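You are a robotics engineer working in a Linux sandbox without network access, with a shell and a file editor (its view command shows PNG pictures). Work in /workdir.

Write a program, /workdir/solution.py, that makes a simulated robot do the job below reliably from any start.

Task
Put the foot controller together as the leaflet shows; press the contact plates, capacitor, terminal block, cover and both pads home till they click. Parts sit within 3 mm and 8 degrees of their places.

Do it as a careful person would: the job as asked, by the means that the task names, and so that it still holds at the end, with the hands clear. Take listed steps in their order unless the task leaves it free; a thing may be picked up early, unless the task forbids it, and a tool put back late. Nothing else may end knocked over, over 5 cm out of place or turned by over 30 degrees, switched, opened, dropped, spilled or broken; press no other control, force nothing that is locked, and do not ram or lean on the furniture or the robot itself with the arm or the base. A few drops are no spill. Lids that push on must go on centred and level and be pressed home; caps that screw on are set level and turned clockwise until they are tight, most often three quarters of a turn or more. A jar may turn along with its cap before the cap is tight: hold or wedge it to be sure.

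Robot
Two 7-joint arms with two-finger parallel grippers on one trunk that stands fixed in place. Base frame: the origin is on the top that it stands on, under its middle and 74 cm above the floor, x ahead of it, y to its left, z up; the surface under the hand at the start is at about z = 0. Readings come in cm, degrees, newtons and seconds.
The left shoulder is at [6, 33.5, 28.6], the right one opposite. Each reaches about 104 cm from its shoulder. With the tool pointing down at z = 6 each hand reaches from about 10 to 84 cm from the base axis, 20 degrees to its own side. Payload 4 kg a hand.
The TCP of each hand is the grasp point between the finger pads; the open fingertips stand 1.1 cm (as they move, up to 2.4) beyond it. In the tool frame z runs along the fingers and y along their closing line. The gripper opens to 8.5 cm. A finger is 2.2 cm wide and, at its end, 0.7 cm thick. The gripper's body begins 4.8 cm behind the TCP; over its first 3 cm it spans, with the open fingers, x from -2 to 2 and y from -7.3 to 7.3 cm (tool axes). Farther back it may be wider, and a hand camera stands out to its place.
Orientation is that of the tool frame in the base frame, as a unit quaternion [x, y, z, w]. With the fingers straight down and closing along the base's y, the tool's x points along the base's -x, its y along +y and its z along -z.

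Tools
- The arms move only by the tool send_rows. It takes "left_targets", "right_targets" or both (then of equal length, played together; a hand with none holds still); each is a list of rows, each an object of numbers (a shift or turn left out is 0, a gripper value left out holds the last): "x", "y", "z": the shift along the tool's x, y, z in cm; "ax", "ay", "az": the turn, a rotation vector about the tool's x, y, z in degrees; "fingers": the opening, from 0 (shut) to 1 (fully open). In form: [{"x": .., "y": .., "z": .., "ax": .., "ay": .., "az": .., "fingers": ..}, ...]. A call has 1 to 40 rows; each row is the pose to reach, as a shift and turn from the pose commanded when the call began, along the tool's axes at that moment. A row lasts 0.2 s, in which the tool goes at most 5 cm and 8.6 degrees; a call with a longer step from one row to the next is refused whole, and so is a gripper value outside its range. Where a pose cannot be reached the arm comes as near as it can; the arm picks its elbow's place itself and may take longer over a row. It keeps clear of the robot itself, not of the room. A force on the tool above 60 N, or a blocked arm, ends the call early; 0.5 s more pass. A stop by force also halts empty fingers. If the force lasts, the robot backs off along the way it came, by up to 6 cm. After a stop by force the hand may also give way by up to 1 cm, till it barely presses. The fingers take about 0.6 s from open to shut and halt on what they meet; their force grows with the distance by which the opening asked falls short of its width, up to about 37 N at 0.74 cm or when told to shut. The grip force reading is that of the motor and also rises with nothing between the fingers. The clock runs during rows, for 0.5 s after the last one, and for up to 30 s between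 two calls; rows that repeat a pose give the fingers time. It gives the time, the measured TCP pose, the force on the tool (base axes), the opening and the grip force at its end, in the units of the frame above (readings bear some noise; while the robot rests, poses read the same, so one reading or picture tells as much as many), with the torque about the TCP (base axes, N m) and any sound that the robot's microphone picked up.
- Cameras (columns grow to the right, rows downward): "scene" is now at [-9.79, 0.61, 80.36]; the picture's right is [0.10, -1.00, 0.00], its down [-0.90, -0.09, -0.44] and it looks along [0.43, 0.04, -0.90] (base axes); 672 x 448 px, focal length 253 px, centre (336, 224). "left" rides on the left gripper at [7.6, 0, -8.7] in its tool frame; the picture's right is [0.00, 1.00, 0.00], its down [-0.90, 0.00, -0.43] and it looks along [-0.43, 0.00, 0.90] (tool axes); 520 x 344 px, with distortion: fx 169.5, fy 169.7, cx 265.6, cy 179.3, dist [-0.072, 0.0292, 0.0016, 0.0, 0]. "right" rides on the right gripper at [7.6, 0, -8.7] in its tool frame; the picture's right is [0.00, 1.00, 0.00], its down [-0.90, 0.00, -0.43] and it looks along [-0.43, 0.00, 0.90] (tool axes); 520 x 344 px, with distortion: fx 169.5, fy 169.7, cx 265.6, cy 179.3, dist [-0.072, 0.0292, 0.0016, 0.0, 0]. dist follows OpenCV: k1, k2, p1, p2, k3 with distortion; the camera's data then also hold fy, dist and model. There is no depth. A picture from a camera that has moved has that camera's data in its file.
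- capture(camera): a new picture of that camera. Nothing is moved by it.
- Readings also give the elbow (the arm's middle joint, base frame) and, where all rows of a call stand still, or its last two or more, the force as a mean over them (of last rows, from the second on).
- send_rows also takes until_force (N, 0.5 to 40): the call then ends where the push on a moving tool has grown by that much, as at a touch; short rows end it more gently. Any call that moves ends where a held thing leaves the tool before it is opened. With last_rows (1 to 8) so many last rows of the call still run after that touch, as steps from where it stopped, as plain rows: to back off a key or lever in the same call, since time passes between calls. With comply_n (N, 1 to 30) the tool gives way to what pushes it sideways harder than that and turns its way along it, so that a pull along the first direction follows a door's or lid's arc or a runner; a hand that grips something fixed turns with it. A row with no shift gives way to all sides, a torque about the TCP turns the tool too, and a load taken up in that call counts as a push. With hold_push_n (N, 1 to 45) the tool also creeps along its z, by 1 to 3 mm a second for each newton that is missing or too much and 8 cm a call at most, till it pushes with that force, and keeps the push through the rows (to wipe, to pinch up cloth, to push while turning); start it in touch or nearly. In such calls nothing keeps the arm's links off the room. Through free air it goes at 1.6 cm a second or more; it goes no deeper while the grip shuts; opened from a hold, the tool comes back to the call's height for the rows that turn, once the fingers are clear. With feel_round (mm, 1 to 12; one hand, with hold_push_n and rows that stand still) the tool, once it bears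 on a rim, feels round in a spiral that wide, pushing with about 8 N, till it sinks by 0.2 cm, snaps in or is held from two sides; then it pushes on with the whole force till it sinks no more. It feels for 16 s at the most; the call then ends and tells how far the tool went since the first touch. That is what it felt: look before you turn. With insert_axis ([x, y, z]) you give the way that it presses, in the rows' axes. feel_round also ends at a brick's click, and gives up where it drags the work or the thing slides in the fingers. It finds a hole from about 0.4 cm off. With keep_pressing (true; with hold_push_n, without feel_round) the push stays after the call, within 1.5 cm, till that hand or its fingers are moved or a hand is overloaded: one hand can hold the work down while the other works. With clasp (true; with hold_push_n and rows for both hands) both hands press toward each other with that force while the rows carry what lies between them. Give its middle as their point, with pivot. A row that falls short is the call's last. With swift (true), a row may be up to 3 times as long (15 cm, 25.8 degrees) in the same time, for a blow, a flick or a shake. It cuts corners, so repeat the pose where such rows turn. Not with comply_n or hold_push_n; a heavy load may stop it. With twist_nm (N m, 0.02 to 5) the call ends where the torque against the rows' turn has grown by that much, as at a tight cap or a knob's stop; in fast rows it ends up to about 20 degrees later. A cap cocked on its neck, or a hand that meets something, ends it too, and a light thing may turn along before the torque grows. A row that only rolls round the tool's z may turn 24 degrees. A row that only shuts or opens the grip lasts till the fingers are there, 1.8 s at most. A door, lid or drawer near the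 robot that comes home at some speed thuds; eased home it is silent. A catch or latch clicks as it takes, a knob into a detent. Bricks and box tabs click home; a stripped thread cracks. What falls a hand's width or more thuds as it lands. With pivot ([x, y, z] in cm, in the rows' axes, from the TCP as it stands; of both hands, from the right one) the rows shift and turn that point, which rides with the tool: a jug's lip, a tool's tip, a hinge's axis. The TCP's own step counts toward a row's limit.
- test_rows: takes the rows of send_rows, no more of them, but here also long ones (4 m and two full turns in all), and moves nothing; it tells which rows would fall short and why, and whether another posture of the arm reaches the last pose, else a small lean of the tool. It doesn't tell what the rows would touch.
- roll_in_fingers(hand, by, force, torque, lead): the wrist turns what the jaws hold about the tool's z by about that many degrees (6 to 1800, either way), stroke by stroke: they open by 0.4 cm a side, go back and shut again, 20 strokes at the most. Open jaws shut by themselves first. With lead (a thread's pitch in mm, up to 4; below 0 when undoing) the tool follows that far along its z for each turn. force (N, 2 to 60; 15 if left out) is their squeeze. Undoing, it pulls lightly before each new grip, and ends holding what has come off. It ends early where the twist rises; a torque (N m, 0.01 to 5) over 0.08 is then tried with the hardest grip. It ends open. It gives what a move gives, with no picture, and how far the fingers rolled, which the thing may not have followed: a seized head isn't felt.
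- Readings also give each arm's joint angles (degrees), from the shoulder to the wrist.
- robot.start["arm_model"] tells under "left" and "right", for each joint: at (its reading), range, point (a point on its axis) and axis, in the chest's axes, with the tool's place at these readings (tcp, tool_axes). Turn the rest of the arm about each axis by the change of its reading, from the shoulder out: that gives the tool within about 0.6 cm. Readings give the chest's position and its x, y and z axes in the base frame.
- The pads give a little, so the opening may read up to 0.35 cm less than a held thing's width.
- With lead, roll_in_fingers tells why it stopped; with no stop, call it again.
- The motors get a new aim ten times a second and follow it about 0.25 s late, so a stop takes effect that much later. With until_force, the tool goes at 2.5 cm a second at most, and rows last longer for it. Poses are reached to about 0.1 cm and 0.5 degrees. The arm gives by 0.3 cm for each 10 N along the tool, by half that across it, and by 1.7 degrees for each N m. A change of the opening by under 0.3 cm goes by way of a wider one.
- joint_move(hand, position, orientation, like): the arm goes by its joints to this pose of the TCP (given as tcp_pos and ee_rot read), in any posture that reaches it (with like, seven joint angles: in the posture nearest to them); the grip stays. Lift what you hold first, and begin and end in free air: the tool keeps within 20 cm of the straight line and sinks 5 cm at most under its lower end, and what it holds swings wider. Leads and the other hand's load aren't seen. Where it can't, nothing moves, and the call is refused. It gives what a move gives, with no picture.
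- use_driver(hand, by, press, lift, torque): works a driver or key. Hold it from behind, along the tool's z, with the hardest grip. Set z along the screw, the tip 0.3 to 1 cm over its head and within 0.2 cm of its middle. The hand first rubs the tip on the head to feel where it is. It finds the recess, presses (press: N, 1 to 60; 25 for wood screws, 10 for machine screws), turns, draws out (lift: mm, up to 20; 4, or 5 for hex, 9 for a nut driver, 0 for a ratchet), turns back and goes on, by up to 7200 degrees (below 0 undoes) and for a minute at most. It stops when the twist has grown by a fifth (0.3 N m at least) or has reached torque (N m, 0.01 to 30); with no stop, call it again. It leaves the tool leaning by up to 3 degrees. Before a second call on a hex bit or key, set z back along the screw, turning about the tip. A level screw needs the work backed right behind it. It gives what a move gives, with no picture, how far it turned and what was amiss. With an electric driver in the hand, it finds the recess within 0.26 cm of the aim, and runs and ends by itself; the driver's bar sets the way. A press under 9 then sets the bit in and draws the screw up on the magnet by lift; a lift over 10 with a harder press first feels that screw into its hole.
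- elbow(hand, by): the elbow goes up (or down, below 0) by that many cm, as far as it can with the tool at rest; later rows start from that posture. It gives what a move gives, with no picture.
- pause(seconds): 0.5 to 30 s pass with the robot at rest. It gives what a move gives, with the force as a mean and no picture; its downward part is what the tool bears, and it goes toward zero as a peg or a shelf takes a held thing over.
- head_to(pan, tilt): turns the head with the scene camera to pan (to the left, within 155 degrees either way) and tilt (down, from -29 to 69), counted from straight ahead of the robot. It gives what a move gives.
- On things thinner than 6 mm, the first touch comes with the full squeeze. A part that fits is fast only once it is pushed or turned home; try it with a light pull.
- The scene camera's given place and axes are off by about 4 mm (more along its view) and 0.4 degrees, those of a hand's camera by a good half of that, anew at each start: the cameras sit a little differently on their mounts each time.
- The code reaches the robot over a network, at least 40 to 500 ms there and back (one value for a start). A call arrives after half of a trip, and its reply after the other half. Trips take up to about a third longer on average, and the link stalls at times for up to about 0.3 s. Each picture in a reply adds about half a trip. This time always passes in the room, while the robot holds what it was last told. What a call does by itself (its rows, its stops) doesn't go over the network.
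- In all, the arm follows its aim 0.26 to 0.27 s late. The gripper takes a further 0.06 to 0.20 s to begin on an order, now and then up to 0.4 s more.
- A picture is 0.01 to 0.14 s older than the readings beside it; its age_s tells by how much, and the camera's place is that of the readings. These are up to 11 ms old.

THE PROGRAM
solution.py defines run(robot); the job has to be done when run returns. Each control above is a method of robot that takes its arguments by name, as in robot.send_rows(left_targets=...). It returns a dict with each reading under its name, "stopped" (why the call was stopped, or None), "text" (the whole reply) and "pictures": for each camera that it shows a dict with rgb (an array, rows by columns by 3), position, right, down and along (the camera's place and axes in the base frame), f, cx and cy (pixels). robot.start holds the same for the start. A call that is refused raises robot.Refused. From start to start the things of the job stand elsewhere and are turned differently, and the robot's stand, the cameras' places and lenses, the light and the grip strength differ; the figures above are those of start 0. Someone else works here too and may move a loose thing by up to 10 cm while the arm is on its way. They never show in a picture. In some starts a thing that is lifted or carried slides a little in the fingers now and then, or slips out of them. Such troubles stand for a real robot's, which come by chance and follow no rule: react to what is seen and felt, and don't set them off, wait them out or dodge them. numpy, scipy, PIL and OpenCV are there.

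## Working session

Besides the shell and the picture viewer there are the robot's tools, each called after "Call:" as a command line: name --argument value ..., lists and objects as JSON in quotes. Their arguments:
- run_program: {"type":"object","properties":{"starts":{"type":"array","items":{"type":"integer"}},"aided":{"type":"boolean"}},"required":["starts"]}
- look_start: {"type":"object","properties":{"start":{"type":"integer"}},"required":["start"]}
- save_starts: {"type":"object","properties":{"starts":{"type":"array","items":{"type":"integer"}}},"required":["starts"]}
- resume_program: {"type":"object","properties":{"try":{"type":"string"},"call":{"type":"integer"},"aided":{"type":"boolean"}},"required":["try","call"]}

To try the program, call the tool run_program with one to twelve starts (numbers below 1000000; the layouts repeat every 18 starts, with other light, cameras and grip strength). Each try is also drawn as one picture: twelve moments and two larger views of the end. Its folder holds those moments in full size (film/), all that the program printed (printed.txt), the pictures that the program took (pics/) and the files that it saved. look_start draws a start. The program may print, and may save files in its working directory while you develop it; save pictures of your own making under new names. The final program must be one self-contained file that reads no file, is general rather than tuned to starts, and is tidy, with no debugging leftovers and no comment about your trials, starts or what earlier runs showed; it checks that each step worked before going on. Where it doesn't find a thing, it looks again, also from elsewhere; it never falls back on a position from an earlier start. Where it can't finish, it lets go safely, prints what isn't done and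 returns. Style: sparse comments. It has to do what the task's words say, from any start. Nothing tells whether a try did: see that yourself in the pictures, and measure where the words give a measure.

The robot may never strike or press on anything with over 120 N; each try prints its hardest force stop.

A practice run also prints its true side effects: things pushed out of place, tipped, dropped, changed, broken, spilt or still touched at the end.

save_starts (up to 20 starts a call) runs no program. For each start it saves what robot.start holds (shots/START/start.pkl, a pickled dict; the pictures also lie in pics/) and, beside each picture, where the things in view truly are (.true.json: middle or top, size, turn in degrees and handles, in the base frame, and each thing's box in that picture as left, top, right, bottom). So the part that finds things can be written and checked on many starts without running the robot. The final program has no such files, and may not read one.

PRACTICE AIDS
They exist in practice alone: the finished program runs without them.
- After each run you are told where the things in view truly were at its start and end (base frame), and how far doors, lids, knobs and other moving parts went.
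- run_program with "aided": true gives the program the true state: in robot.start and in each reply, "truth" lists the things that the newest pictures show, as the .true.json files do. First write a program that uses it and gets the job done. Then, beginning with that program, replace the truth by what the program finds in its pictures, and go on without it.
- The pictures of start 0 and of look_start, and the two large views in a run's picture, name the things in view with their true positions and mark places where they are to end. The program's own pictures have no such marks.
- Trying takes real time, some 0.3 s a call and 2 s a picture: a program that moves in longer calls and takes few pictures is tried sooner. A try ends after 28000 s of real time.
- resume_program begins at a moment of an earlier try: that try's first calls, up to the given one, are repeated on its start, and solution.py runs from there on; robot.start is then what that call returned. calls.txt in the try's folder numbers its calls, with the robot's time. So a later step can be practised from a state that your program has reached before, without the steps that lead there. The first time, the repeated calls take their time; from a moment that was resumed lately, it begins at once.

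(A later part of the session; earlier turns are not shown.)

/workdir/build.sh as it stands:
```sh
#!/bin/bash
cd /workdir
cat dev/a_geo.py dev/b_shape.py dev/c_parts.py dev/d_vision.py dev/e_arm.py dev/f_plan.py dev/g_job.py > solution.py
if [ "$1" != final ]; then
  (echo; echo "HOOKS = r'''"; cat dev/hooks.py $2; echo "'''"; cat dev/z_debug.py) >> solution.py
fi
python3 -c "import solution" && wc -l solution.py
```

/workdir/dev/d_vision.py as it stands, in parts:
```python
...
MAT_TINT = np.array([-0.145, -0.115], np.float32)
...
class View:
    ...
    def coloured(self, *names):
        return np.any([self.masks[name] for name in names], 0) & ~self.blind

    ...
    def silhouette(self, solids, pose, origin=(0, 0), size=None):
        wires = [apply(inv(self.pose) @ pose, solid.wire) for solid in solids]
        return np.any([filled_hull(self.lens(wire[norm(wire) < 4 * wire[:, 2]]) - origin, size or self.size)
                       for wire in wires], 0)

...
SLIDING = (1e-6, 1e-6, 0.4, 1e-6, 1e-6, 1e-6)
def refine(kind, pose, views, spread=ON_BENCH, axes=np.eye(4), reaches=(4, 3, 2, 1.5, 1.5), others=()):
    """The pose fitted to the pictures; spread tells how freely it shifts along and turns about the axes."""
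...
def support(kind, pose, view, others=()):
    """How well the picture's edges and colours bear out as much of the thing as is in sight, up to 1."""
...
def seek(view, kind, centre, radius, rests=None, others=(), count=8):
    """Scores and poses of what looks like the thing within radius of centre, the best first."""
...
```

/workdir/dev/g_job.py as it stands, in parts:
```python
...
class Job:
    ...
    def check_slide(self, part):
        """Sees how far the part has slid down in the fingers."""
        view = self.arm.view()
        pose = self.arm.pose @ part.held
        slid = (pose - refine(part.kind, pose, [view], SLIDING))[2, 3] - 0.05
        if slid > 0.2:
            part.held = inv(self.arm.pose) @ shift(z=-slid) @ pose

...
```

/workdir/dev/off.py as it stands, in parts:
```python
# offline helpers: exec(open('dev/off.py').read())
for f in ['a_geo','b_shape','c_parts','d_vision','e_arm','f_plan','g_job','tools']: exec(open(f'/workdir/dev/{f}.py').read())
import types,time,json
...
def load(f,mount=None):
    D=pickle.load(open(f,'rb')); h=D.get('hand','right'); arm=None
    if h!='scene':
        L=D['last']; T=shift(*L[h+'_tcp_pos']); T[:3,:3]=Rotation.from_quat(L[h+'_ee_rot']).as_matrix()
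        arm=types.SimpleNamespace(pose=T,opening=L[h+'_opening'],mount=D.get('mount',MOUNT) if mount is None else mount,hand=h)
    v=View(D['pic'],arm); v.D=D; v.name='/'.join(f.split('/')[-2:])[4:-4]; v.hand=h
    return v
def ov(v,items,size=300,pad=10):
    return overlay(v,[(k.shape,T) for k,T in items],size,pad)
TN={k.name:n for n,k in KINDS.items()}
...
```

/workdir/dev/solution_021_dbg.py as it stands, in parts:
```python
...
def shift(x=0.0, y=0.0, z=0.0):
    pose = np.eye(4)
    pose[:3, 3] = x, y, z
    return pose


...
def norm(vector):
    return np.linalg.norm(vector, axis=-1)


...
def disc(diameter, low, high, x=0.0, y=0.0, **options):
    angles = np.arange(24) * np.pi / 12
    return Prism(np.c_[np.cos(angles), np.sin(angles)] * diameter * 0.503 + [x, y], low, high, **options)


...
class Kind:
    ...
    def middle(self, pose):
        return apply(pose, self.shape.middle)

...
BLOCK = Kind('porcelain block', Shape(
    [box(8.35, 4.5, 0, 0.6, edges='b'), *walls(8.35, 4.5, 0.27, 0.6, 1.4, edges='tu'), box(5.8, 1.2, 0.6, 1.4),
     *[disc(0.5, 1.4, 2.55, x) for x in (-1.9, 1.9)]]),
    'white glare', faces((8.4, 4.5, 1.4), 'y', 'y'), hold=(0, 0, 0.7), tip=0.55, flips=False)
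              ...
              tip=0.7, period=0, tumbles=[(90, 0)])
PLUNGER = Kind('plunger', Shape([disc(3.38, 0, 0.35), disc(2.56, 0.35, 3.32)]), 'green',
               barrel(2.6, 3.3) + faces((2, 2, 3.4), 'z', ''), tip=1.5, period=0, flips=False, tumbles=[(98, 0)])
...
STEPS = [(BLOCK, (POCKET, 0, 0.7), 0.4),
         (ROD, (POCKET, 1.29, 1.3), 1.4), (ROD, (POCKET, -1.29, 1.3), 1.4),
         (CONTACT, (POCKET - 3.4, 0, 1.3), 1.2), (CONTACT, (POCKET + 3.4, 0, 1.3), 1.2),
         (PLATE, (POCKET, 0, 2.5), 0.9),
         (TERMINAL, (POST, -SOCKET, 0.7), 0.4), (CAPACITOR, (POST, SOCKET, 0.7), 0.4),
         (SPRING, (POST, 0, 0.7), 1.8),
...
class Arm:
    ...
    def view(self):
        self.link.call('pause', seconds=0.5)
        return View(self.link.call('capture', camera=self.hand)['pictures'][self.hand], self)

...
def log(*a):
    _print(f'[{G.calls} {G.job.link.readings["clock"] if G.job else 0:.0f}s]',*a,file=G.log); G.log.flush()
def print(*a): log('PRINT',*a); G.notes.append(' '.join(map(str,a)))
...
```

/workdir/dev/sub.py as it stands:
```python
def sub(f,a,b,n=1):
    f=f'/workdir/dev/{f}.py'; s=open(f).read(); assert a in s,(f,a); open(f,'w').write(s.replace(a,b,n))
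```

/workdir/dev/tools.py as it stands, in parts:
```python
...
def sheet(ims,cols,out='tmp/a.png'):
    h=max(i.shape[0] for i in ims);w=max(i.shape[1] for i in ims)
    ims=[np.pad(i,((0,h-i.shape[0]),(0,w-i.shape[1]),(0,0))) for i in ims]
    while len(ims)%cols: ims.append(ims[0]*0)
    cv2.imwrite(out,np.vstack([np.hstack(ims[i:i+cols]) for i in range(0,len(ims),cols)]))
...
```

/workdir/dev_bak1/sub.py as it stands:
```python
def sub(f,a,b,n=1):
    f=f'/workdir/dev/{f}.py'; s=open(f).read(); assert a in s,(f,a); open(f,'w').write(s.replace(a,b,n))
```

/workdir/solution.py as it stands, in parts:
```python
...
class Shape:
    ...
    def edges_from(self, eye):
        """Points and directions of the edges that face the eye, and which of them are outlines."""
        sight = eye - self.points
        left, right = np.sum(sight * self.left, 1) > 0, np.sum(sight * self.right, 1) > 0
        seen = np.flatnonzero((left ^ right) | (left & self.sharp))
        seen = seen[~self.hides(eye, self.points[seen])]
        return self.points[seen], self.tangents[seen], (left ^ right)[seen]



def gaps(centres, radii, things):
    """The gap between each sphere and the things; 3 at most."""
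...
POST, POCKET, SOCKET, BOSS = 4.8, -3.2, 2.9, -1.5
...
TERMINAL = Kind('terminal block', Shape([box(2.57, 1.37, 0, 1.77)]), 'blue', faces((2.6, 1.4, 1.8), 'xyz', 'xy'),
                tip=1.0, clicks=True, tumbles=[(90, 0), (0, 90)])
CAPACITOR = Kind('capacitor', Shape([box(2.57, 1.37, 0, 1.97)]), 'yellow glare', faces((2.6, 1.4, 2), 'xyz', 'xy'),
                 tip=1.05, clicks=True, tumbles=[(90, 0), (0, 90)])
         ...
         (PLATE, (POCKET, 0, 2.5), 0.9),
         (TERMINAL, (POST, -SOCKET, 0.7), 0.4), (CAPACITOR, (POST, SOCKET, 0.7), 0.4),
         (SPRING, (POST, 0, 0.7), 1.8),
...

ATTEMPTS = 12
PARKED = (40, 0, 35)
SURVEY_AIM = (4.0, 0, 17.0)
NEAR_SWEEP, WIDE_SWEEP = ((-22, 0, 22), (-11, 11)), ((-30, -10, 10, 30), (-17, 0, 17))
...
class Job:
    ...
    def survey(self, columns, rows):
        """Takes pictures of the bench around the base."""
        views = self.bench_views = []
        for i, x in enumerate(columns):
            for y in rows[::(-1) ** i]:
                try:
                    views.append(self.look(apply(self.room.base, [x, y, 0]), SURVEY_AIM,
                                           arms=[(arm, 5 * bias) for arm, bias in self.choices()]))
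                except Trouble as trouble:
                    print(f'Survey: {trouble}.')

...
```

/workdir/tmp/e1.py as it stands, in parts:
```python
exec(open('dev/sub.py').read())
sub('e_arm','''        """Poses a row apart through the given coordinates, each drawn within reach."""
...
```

```bash
cd /workdir && sed -n 4,32p runs/022_start32/log.txt | cut -c1-150; echo; grep -n -B6 -A8 "meet the other" runs/022_start35/log.txt | cut -c1-150; echo; grep -h "close_look plunger" runs/0{17,19,21,22}_*/log.txt | awk '{print $5}' | sort | tr '\n' ' '; grep -A6 "plunger 0.51" runs/022_start37/log.txt | cut -c1-150; cat tmp/t21.py
```

```text
[53 99s] close_look porcelain block 0.98 v13 b[  2.57 -12.57   1.27] lean 0 ERR [ 0.03  0.03 -0.03] yaw 0.2 ttilt 0
[54 99s] choose right cost 0.4 w 4.5 o 5.7 fit True lean 0>0 up 1
[58 106s] probe False [-0.07  0.03  0.02]
[59 108s] pick 
[60 111s] carry  open 4.48 F 38.5
[61 112s] probe True [ 0.02 -0.03  1.55]
[63 115s] probe True [0.   0.01 1.51]
[66 117s] check_slide v15 b[-3.27  0.01  3.31] lean 0 ERR [ 0.01 -0.02  0.51] yaw 0.2 ttilt 0
[67 118s] probe True [-0.04 -0.03  1.79]
[69 120s] probe True [ 0.16 -0.03  1.53]
[71 122s] probe True [ 0.07 -0.08  1.87]
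[73 125s] probe True [0.02 0.04 1.53]
[75 127s] probe True [-0.07  0.06  1.9 ]
[77 129s] probe True [ 0.23 -0.02  1.88]
[79 130s] probe True [-0.07  0.05  1.96]
[81 133s] probe True [ 0.01 -0.14  1.86]
[83 135s] probe True [0.05 0.12 1.92]
[85 137s] probe True [-0.03 -0.09  1.86]
[86 138s] insert TROUBLE it does not go in
[86 138s] PRINT The porcelain block: it does not go in.
[88 143s] carry  open 4.48 F 39.1
[89 144s] probe True [-0.07  0.04  1.57]
[91 147s] let_go b[ -2.01 -23.     1.28] le
[103 163s] study porcelain block 0.91 v18 b[ -2.14 -22.96   1.27] lean 0 ERR [ 0.04  0.03 -0.03] yaw 0.3 ttilt 0
[104 163s] choose right cost 0.4 w 4.5 o 5.7 fit True lean 0>0 up 1
[108 171s] probe False [-0.01 -0.01  0.07]
[109 172s] pick 
[110 176s] carry  open 4.49 F 38.7
[111 178s] probe True [ 0.   -0.02  1.32]

17-[119 207s] close_look carbon rod 0.91 v26 b[-23.45   9.94   1.4 ] lean 0 ERR [-0.06 -0.03 -0.  ] yaw -0.0 ttilt 9
18-[120 207s] choose left cost 2.8 w 5.6 o 6.8 fit True lean 8>8 up 1
19-[124 214s] probe False [-0.03 -0.06  0.01]
20-[125 216s] pick 
21-[126 219s] carry  open 5.58 F 24.3
22-[127 222s] probe True [0.03 0.   1.46]
23:[140 243s]   TEST right hand would fall short: row 23, 24, 25 (row 23: the arm would meet the other arm; short by 3.3 cm and 2.0 degrees; another p
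24:[141 243s]   TEST right hand would fall short: row 23, 24 (row 23: the arm would meet the other arm; short by 3.3 cm and 2.0 degrees; another postu
25:[142 243s]   TEST right hand would fall short: row 23, 24, 25, 26 (row 23: the arm would meet the other arm; short by 3.3 cm and 1.0 degrees; anoth
26-[147 260s] close_look contact plate 0.98 v30 b[-19.26   1.89   1.09] lean 0 ERR [-0.2  -0.02 -0.01] yaw -0.2 ttilt 0
27-[148 260s] choose right cost 1.0 w 3.8 o 5.0 fit True lean 0>0 up 1
28-[152 268s] probe False [ 0.02  0.04 -0.08]
29-[153 269s] pick 
30-[154 274s] carry  open 3.82 F 24.5
31-[155 277s] probe True [-0.04 -0.07  1.02]
32-[159 286s]   HEARD snap ['probe']
33-[159 286s] probe True [0.02 0.01 2.02]

0.00 0.51 0.52 0.56 0.62 0.64 0.64 0.65 0.73 0.75 0.75 0.76 0.77 0.78 0.79 0.82 0.83 0.83 0.83 0.83 0.83 0.84 0.84 0.89 0.89 0.89 0.93 0.94 0.96 False False True True True True [254 430s] close_look plunger 0.51 v46 b[-13.08   5.72   1.66] lean 0 ERR [ 0.02 -0.01 -0.04] yaw 0.0 ttilt 0
[282 463s] close_look plunger 0.75 v53 b[-13.15   5.74   1.66] lean 0 ERR [ 0.04  0.06 -0.04] yaw 0.0 ttilt 0
[283 463s] choose right cost 0.4 w 2.6 o 3.8 fit True lean 0>0 up 1
[287 473s] probe False [-0.02  0.06 -0.07]
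[288 474s] pick 
[289 478s] carry  open 2.59 F 39.7
[290 481s] probe True [-0.09  0.1   1.  ]
exec(open('dev/off.py').read())
ims=[]
for a in sys.argv[1:]:
    s,n=a.split(':'); v=load(glob.glob(f'runs/{s}/v{int(n):03d}_*')[0]); D=v.D; k=STEPS[D['index']][0]; P=D['poses'][D['index']]
    if 'close_look' in v.name:
        others=[(BASE.shape,D['base']),(LEAFLET.shape,D['leaflet'])]+[(STEPS[i][0].shape,p) for i,p in enumerate(D['poses']) if p is not None and i!=D['index']]
        print(a,P[:3,3],[(round(s,2),p[:2,3].round(1)) for s,p in seek(v,k,k.middle(P),13,k.stands,others)])
    ims.append(v.rgb[::-1,::-1,::-1].clip(0,255).astype(np.uint8)[90:])
sheet(ims,2)
```

```bash
cd /workdir && cat > tmp/t32.py <<'EOF'
exec(open('dev/off.py').read())
ims=[]
for f in sorted(glob.glob('runs/0[12][12789]_*/v*plunger_close_look*.pkl')):
    v=load(f); D=v.D
    ts=[t for t in D['truth'] or [] if t['name']=='plunger']
    if not ts or ts[0]['tilt']>5: continue
    P=shift(*ts[0]['centre'][:2]); k=PLUNGER
    r=seek(v,k,k.middle(P),13,k.stands,[])
    s,p=r[0] if r else (0,P)
    ins=v.silhouette(k.shape.solids,P)
    level=np.log(cv2.GaussianBlur(D['pic']['rgb'].astype(np.float32),(0,0),0.8)+8)
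    tint,light=level[...,::2]-level[...,1:2],level[...,1]
    mat=(np.abs(tint.mean(2)+0.21)<0.12)&(tint.max(2)<-0.04)&~v.blind
    tint=tint-np.median(tint[mat],0)+MAT_TINT
    print(v.name[:22],round(s,2),'own',v.coloured('green')[ins].mean().round(2),'mat',v.mat[ins].mean().round(2),'chroma',np.percentile(norm(tint)[ins],[10,30,50,90]).round(2),'hue',np.percentile(np.degrees(np.arctan2(tint[...,1],tint[...,0]))[ins]%360-360,[5,50,95]).round(0),'mathue',np.percentile(np.degrees(np.arctan2(tint[...,1],tint[...,0]))[v.mat]%360-360,[1,5,50]).round(0))
    if s<0.7:
        ims.append(ov(v,[(k,p)],200,20))
        v.rgb=np.dstack([v.coloured('green'),v.mat,v.masks['glare']]).astype(np.float32)*255
        ims.append(ov(v,[(k,p)],200,20))
sheet(ims,6)
EOF
python3 tmp/t32.py | sort -k2 | awk 'NR<=10 || NR%4==0'
```

```text
start29/v049_plunger_c 0.35 own 0.44 mat 0.51 chroma [0.21 0.22 0.24 0.49] hue [-157. -155. -147.] mathue [-156. -145. -142.]
start1/v074_plunger_cl 0.43 own 0.87 mat 0.03 chroma [0.38 0.43 0.5  0.63] hue [-155. -151. -147.] mathue [-146. -145. -142.]
start19/v170_plunger_c 0.49 own 0.54 mat 0.44 chroma [0.19 0.23 0.27 0.45] hue [-161. -157. -150.] mathue [-150. -148. -142.]
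start3/v062_plunger_cl 0.5 own 0.54 mat 0.41 chroma [0.22 0.24 0.27 0.41] hue [-162. -158. -151.] mathue [-151. -148. -142.]
start37/v046_plunger_c 0.52 own 0.58 mat 0.42 chroma [0.23 0.25 0.27 0.45] hue [-158. -155. -149.] mathue [-148. -144. -142.]
start3/v055_plunger_cl 0.56 own 0.62 mat 0.38 chroma [0.23 0.25 0.28 0.41] hue [-161. -158. -150.] mathue [-151. -148. -142.]
start15/v114_plunger_c 0.57 own 0.92 mat 0.02 chroma [0.5  0.59 0.6  0.69] hue [-155. -154. -149.] mathue [-145. -144. -141.]
start19/v177_plunger_c 0.6 own 0.59 mat 0.39 chroma [0.19 0.24 0.28 0.45] hue [-160. -156. -149.] mathue [-149. -148. -141.]
start26/v084_plunger_c 0.62 own 0.74 mat 0.26 chroma [0.23 0.27 0.29 0.45] hue [-159. -155. -148.] mathue [-146. -145. -142.]
start3/v191_plunger_cl 0.64 own 0.75 mat 0.25 chroma [0.23 0.27 0.29 0.42] hue [-160. -158. -150.] mathue [-151. -148. -142.]
start26/v077_plunger_c 0.65 own 0.75 mat 0.25 chroma [0.23 0.27 0.31 0.45] hue [-158. -154. -147.] mathue [-146. -145. -142.]
start37/v053_plunger_c 0.74 own 0.78 mat 0.22 chroma [0.22 0.27 0.32 0.45] hue [-157. -155. -149.] mathue [-146. -145. -142.]
start35/v046_plunger_c 0.77 own 0.78 mat 0.22 chroma [0.22 0.29 0.33 0.46] hue [-159. -155. -150.] mathue [-146. -144. -142.]
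start20/v058_plunger_c 0.81 own 0.92 mat 0.08 chroma [0.27 0.32 0.36 0.47] hue [-156. -154. -148.] mathue [-146. -145. -142.]
start39/v041_plunger_c 0.83 own 0.91 mat 0.09 chroma [0.27 0.32 0.36 0.46] hue [-156. -154. -149.] mathue [-145. -144. -142.]
start18/v059_plunger_c 0.85 own 0.91 mat 0.09 chroma [0.26 0.3  0.36 0.51] hue [-157. -155. -149.] mathue [-146. -145. -142.]
start8/v046_plunger_cl 0.88 own 0.93 mat 0.06 chroma [0.28 0.31 0.35 0.56] hue [-155. -152. -145.] mathue [-145. -144. -141.]
start29/v056_plunger_c 0.89 own 0.91 mat 0.09 chroma [0.27 0.31 0.35 0.49] hue [-158. -156. -150.] mathue [-147. -145. -142.]
start33/v046_plunger_c 0.92 own 0.92 mat 0.08 chroma [0.27 0.33 0.39 0.56] hue [-156. -154. -148.] mathue [-146. -144. -142.]
```

View /workdir/tmp/a.png

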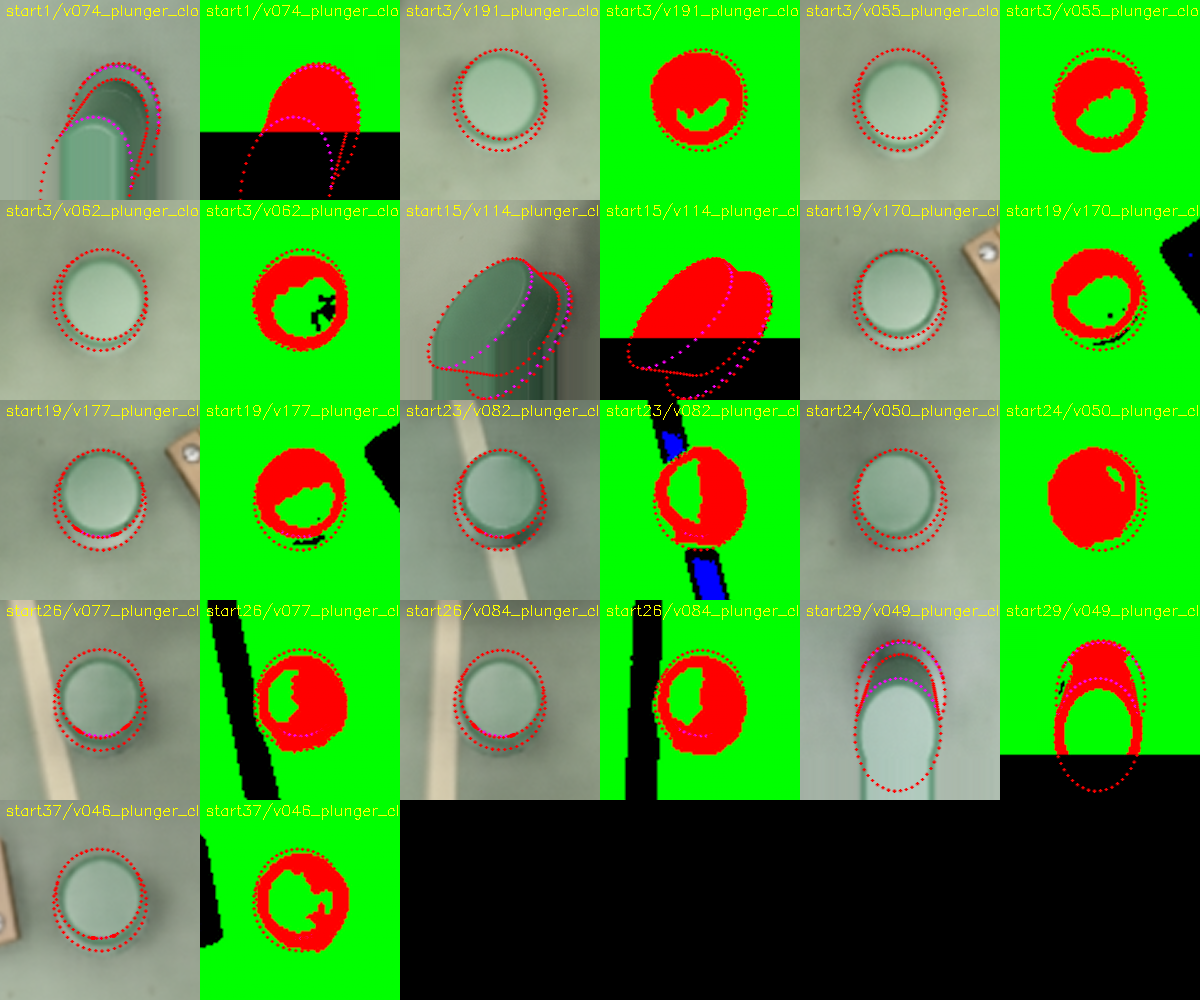

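```bash
cd /workdir && python3 - <<'EOF'
exec(open('dev/sub.py').read())
sub('d_vision',"""    'blue':""","""    'mint': ((-175, -151), (0.18, 9), (-9, 9)),
    'blue':""")
sub('c_parts',"""disc(2.56, 0.35, 3.32)]), 'green',""","""disc(2.56, 0.35, 3.32)]), 'green mint',""")
EOF
sed -i "s/v.coloured('green')/v.coloured('green','mint')/g" tmp/t32.py; python3 tmp/t32.py | sort -k2 | cut -c1-50| awk 'NR<=10 || NR%4==0'
cat > tmp/t33.py <<'EOF'
exec(open('dev/off.py').read())
ims=[]
for n in (13,14,15):
    v=load(glob.glob(f'runs/022_start32/v{n:03d}_*')[0]); D=v.D
    t=[t for t in D['truth'] if t['name']=='porcelain block'][0]; print(t['centre'],t['yaw'],t['tilt'],D['last']['right_tcp_pos'],D['base'][:3,3])
    P=D['poses'][0] if D['held'] is None else v.holder@D['held']
    ims.append(ov(v,[(BLOCK,P)],500,30))
sheet(ims,3)
EOF
python3 tmp/t33.py
```

```text
start1/v074_plunger_cl 0.43 own 0.87 mat 0.03 chro
start29/v049_plunger_c 0.54 own 0.87 mat 0.51 chro
start15/v114_plunger_c 0.57 own 0.92 mat 0.02 chro
start37/v046_plunger_c 0.69 own 0.96 mat 0.42 chro
start3/v062_plunger_cl 0.69 own 0.97 mat 0.41 chro
start19/v170_plunger_c 0.72 own 0.91 mat 0.44 chro
start3/v055_plunger_cl 0.72 own 0.98 mat 0.38 chro
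start26/v077_plunger_c 0.73 own 0.94 mat 0.25 chro
start26/v084_plunger_c 0.73 own 0.95 mat 0.26 chro
start3/v191_plunger_cl 0.74 own 0.98 mat 0.25 chro
start23/v082_plunger_c 0.77 own 0.93 mat 0.28 chro
start24/v050_plunger_c 0.82 own 0.94 mat 0.15 chro
start5/v132_plunger_cl 0.83 own 0.95 mat 0.17 chro
start20/v058_plunger_c 0.84 own 0.95 mat 0.08 chro
start6/v077_plunger_cl 0.86 own 0.95 mat 0.09 chro
start2/v081_plunger_cl 0.88 own 0.97 mat 0.15 chro
start15/v115_plunger_c 0.9 own 0.97 mat 0.08 chrom
start12/v080_plunger_c 0.92 own 0.96 mat 0.1 chrom
start33/v046_plunger_c 0.95 own 0.96 mat 0.08 chro
[8.8, 9.4, 1.3] 64.0 0 [13.26, 4.81, 8.13] [21.403 12.006 -0.   ]
[8.8, 9.4, 1.3] 64.0 0 [8.91, 9.37, 6.18] [21.403 12.006 -0.   ]
[21.4, 15.3, 2.8] 90.0 0 [21.41, 15.34, 4.75] [21.403 12.006 -0.   ]
```

View /workdir/tmp/a.png

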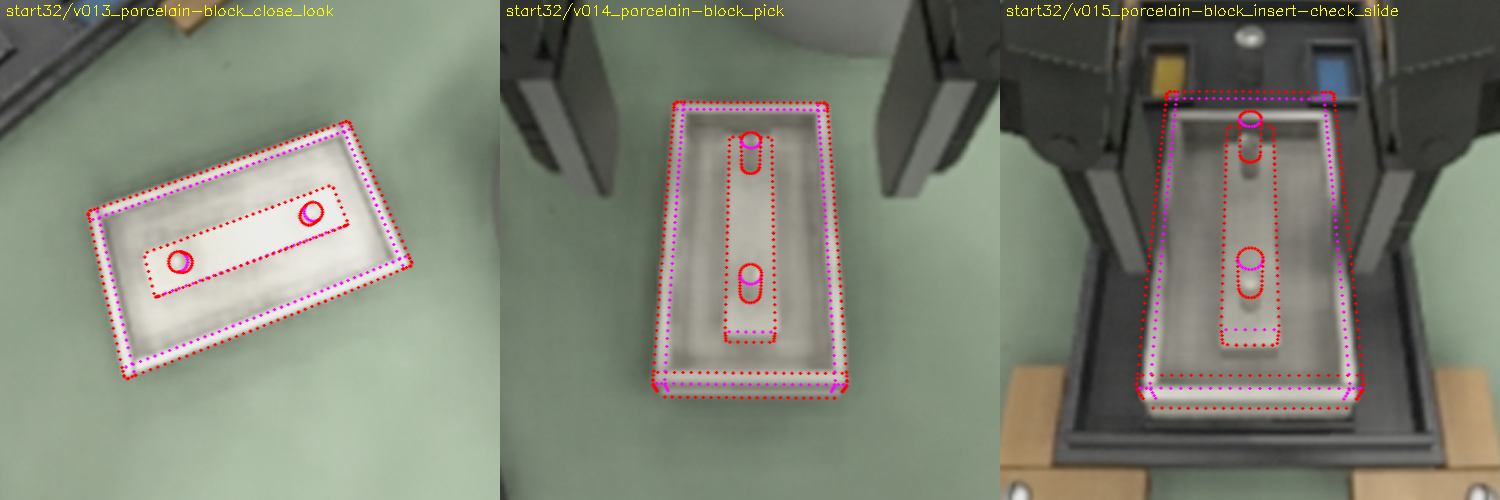

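```bash
cd /workdir && python3 - <<'EOF'
exec(open('dev/sub.py').read())
sub('g_job',"""        view = self.arm.view()
        pose = self.arm.pose @ part.held
        slid = (pose - refine(part.kind, pose, [view], SLIDING))[2, 3] - 0.05
""","""        view, kind = self.arm.view(), part.kind
        pose = self.arm.pose @ part.held
        fits = [refine(kind, shift(z=-depth) @ pose, [view], SLIDING) for depth in (0, 0.3, 0.6, 0.9)]
        slid = (pose - max(fits, key=lambda fit: support(kind, fit, view)))[2, 3] - 0.05
""")
EOF
cat > tmp/t34.py <<'EOF'
exec(open('dev/off.py').read())
for f in sorted(glob.glob('runs/0*/v*check_slide*.pkl')):
    try: v=load(f); D=v.D; kind=STEPS[D['index']][0]; pose=v.holder@D['held']
    except Exception as e: continue
    ts=[t for t in D['truth'] or [] if t['name']==TN[kind.name]]
    if not ts: continue
    t=min(ts,key=lambda t:norm(kind.middle(pose)-t['centre']))
    fits=[refine(kind,shift(z=-d)@pose,[v],SLIDING) for d in (0,.3,.6,.9)]
    best=max(fits,key=lambda fit:support(kind,fit,v))
    print(f[5:16],kind.name[:10],'true',(kind.middle(pose)-t['centre'])[2].round(2),t['tilt'],'got',(pose-best)[2,3].round(2),' '.join(f'{(pose-q)[2,3]:.2f}:{support(kind,q,v):.2f}' for q in fits))
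EOF
python3 tmp/t34.py
```

```text
017_start12 contact pl true 0.02 1 got 0.12 0.12:0.84 0.13:0.84 0.92:0.66 0.92:0.66
017_start12 heel pad true -0.05 0 got 0.03 0.03:0.96 0.03:0.96 0.41:0.62 1.16:0.60
017_start14 porcelain  true -0.01 0 got -0.03 -0.04:0.83 -0.03:0.83 -0.03:0.83 0.78:0.66
017_start14 heel pad true -0.06 0 got 0.04 0.04:0.95 0.04:0.95 1.18:0.65 1.18:0.66
017_start3/ capacitor true -0.02 0 got 0.13 0.13:0.82 0.14:0.82 0.15:0.82 0.84:0.57
018_start13 porcelain  true 0.02 0 got 0.15 0.14:0.82 0.15:0.82 0.15:0.82 1.05:0.66
018_start15 cover true -0.13 1 got -0.04 -0.04:0.83 -0.04:0.83 0.56:0.64 1.11:0.63
018_start15 cover true 0.38 3 got 0.46 0.46:0.76 0.46:0.76 0.47:0.76 0.47:0.76
018_start15 heel pad true 0.17 0 got 0.15 0.15:0.94 0.16:0.94 0.18:0.93 0.99:0.67
018_start15 toe pad true -0.14 2 got 0.08 0.07:0.87 0.08:0.87 0.60:0.57 1.20:0.63
019_start18 spring true -0.23 0 got 0.27 -0.08:0.47 0.27:0.58 0.86:0.31 0.86:0.31
019_start18 heel pad true -0.06 0 got 0.12 0.12:0.92 0.12:0.92 0.12:0.92 1.21:0.59
019_start22 heel pad true -0.05 0 got 0.12 0.12:0.94 0.13:0.94 0.13:0.94 1.20:0.65
021_start25 plunger true -0.05 0 got 0.34 0.34:0.75 0.34:0.75 0.34:0.75 0.34:0.75
021_start26 carbon rod true -0.05 9 got 0.04 0.04:0.89 0.33:0.79 0.33:0.79 0.92:0.62
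021_start27 spring true -0.13 0 got 0.82 0.22:0.34 0.24:0.34 0.51:0.33 0.82:0.46
021_start27 plunger true 0.25 0 got 0.74 0.73:0.74 0.74:0.75 0.74:0.75 0.74:0.75
021_start27 toe pad true -0.15 5 got -0.05 -0.05:0.86 -0.05:0.86 0.53:0.64 1.00:0.66
022_start30 contact pl true 0.02 0 got 0.09 0.09:0.81 0.09:0.81 0.83:0.70 1.09:0.65
022_start30 heel pad true -0.08 180 got 0.11 0.09:0.92 0.09:0.92 0.11:0.92 1.19:0.77
022_start32 porcelain  true 0.51 0 got 0.71 0.01:0.67 0.70:0.85 0.71:0.85 0.71:0.85
022_start35 heel pad true -0.03 0 got 0.14 0.14:0.95 0.15:0.95 0.15:0.95 1.20:0.65
022_start40 plunger true 0.0 0 got 0.13 0.13:0.68 0.13:0.68 0.13:0.68 0.95:0.49
```

```bash
cd /workdir && python3 - <<'EOF'
exec(open('dev/sub.py').read())
sub('g_job',"""        slid = (pose - max(fits, key=lambda fit: support(kind, fit, view)))[2, 3] - 0.05
        if slid > 0.2:
""","""        score, seen = max(((support(kind, fit, view), fit) for fit in fits), key=first)
        slid = (pose - seen)[2, 3] - 0.1
        if score > 0.7 and slid > 0.15:
""")
sub('g_job',"""                except Trouble as trouble:
                    print(f'The {part.kind.name}: {trouble}.')""","""                except SETBACKS as trouble:
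                    print(f'The {part.kind.name}: {trouble}.')""")
sub('g_job',"""        except Trouble as trouble:
            print(f'Looking again""","""        except SETBACKS as trouble:
            print(f'Looking again""")
sub('g_job',"""    except Trouble as trouble:
        print(f'Stopped""","""    except SETBACKS as trouble:
        print(f'Stopped""")
sub('g_job',"""ATTEMPTS = 12
""","""ATTEMPTS = 12
SETBACKS = (Trouble, ValueError, cv2.error)
""")
sub('b_shape',"""(left ^ right)[seen]



def gaps""","""(left ^ right)[seen]


def gaps""")
EOF
./build.sh final; python3 -m pyflakes solution.py 2>&1 | head; python3 - <<'EOF'
import re,ast
s=open('/workdir/solution.py').read(); t=ast.parse(s)
names=[n.name for n in ast.walk(t) if isinstance(n,(ast.FunctionDef,ast.ClassDef))]+re.findall(r'^([A-Z_]+) =',s,re.M)+re.findall(r'self\.(\w+)',s)
print({n for n in names if len(re.findall(r'\b'+n+r'\b',s))<2}, max(map(len,s.splitlines())), s.count('"""')//2, len(re.findall(r'^\s*#',s,re.M)))
EOF
```

```text
1522 solution.py
python3.13: No module named pyflakes
{'run'} 125 77 17
```

```bash
cd /workdir && ls tmp | tr '\n' ' ' | cut -c1-900; ls runs | head -12; ls runs/001_start0 runs/001_start0/pics runs/002_start0 2>/dev/null | tr '\n' ' ' | cut -c1-1500; cat dev/e1.py dev/e2.py | cut -c1-200 | head -60
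```

```text
a.png b.png e1.py m0.pkl m1.pkl mo_016_start11_104.pk mo_016_start11_124.pk mo_016_start11_138.pk mo_016_start11_161.pk mo_016_start11_17.pk mo_016_start11_187.pk mo_016_start11_194.pk mo_016_start11_201.pk mo_016_start11_26.pk mo_016_start11_35.pk mo_016_start11_47.pk mo_016_start11_68.pk mo_016_start11_83.pk mo_016_start11_90.pk mo_016_start6_115.pk mo_016_start6_129.pk mo_016_start6_140.pk mo_016_start6_149.pk mo_016_start6_17.pk mo_016_start6_31.pk mo_016_start6_45.pk mo_016_start6_60.pk mo_016_start6_74.pk mo_016_start6_88.pk mo_016_start6_97.pk mo_017_start3_17.pk mo_017_start8_54.pk mo_017_start9_17.pk mo_017_start9_50.pk o1.txt o2.txt o7.txt solution_012.py t.py t10.py t11.py t12.py t13.py t14.py t15.py t16.py t17.py t18.py t19.py t2.py t20.py t21.py t22.py t23.py t24.py t25.py t3.py t30.py t31.py t32.py t33.py t34.py t4.py t5.py t6.py t7.py t8.py t9.py 
002_start0
003_start0
004_start0
005_start0
006_start0
007_start0
008_start1
008_start10
008_start11
008_start13
008_start16
008_start17
runs/002_start0: base_a.pkl base_b.pkl calls.txt film film.png leaf_a.pkl leaf_all.pkl leaf_b.pkl pics printed.txt scene.pkl solution.py 
def run(robot):
    L, R = X(robot, 'left'), X(robot, 'right')
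    L.go(tool_at(15, 62, 32, 0))
    R.go(tool_at(22, 12, 12, 210, -40)); R.snap('m0')
    R.go(tool_at(6, 18, 12, 260, -35)); R.snap('m1')
    for o in (8.5, 3):
      for yaw in (0, -90, 180, 90):
        R.go(tool_at(24, 10, 8, yaw), fingers=o)
        out = []
        for th in (-30, 0, 30, 60, 90):
            d = np.array([np.cos(np.radians(th)), np.sin(np.radians(th))])
            rs = np.arange(22, 3, -1.0); rows = []
            for r in rs:
                D = inv(R.cmd) @ tool_at(*(d * r), 3, yaw)
                rows.append(dict(zip(('x', 'y', 'z', 'ax', 'ay', 'az'), map(float, np.r_[D[:3, 3], rotvec(D)]))))
            t = robot.test_rows(right_targets=rows)['text']
            import re
            m = re.search(r'rows? (\d+)', t); out.append(rs[int(m.group(1)) - 1] if m else 0)
            if yaw == 0 and th in (30, 90): print(t)
        print(o, yaw, np.array(out))
def run(robot):
    A = {h: X(robot, h) for h in HANDS}
    import json
    th = {}
    for t in robot.start['truth']: th[(t['name'], tuple(t['centre']))] = t
    rods = [t for t in th.values() if t['name'] == 'carbon rod']
    yaw = round(rods[1]['yaw'] / 45) * 45; c = (np.array(rods[0]['centre']) + rods[1]['centre']) / 2
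    B = flat(c[0], c[1], yaw) @ shift(23.5, -7.5)
    turned = yaw < -100
    park = {'left': tool_at(15, 60, 32, 0), 'right': tool_at(33, -26, 32, -30) if turned else tool_at(32, -42, 32, -60)}
    cur = [None]
    def ok(b, T):
        w = T[:3, 3] - 31 * T[:3, 2]; d = norm(w - [*b.sh, 28.6]); u = (b.split(T)[5] - bearing(T[:2, 3] - b.sh)) % 360
        cam = (T @ MOUNT)[:3, 3]
        lf = [apply(inv(B), q) for q in (T[:3, 3], cam, w)]
        return 27 < d < 71 and 20 < u < 340 and min(norm(T[:2, 3]), norm(cam[:2])) > 12 and all(q[1] < 20 + .33 * q[2] for q in lf) and norm(T[:2, 3] - b.sh * [1, -1]) > 14 and norm(cam[:2] - b.sh * [
    def look(name, p, z, ang):
        best = None
        for h in (['left'] if turned else HANDS):
            b = A[h]
            for y in range(0, 360, 20):
                for tilt in (0, -12, 12, -25):
                    T = tool_at(0, 0, z, y, tilt); cam = (T @ MOUNT)[:3, 3]
                    d = np.array([np.cos(np.radians(y)), np.sin(np.radians(y))])
                    T = shift(*(p[:2] - d * cam[2] * np.tan(np.radians(ang - tilt)) - cam[:2])) @ T
                    if ok(b, T):
                        cost = abs(tilt) * 10 + abs(b.split(T)[5] - b.split(b.cmd)[5]) * .3 + 100 * (h != cur[0])
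                        if best is None or cost < best[0]: best = cost, h, T
        if best is None: print('no look', name, p); return
        _, h, T = best
        if h != cur[0]:
            o = 'left' if h == 'right' else 'right'
            A[o].hop(park[o], 25); cur[0] = h
        A[h].hop(T); A[h].snap(name)
    k = 0
    for x, y in ((25, 12), (25, -10), (3, -10), (3, 12), (-19, 12), (-19, -10)):
        look(f'survey_{k}', apply(B, [x, y, 0]), 17, 8); k += 1
    look('base_0', B[:3, 3], 8, 10)
    names = ('porcelain', 'carbon', 'spring', 'plunger', 'contact', 'capacitor', 'terminal', 'cover', ' pad')
    for t in sorted(th.values(), key=lambda t: t['centre'][1]):
```

```bash
cd /workdir && python3 - <<'EOF'
import pickle,cv2,numpy as np
ims=[]
for n in ('leaf_a','leaf_b'):
    D=pickle.load(open(f'runs/002_start0/{n}.pkl','rb')); im=D['pic']['rgb'][::-1,::-1,::-1][100:]
    ims.append(cv2.resize(np.ascontiguousarray(im),None,fx=3,fy=3,interpolation=cv2.INTER_CUBIC))
cv2.imwrite('tmp/a.png',np.vstack(ims))
EOF
```

```text
(no output)
```

View /workdir/tmp/a.png

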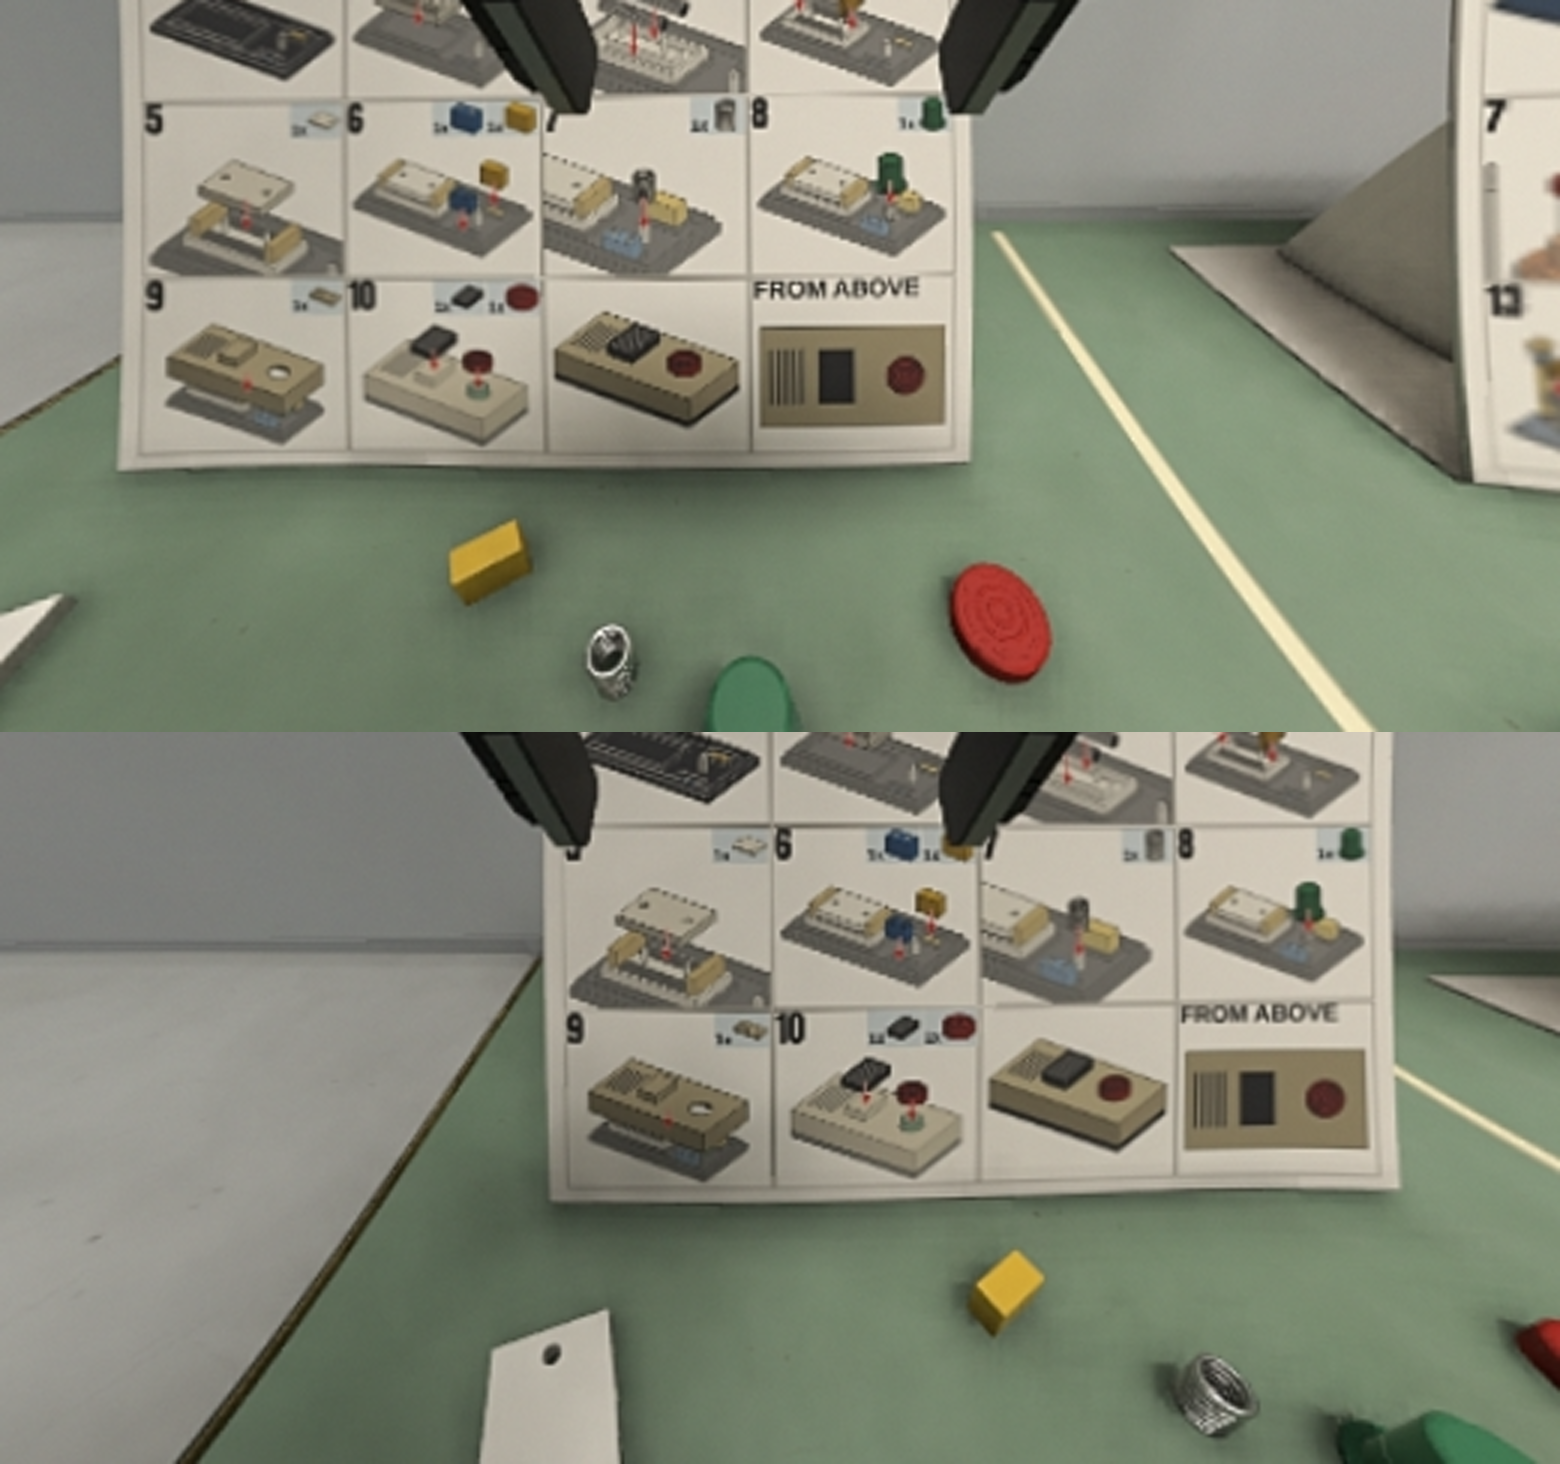

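```bash
cd /workdir && python3 - <<'EOF'
exec(open('dev/sub.py').read())
sub('c_parts',"(TERMINAL, (POST, -SOCKET, 0.7), 0.4), (CAPACITOR, (POST, SOCKET, 0.7), 0.4),","(CAPACITOR, (POST, SOCKET, 0.7), 0.4), (TERMINAL, (POST, -SOCKET, 0.7), 0.4),")
EOF
./build.sh final; cp solution.py dev/final_v1.py
```

```text
1522 solution.py
```

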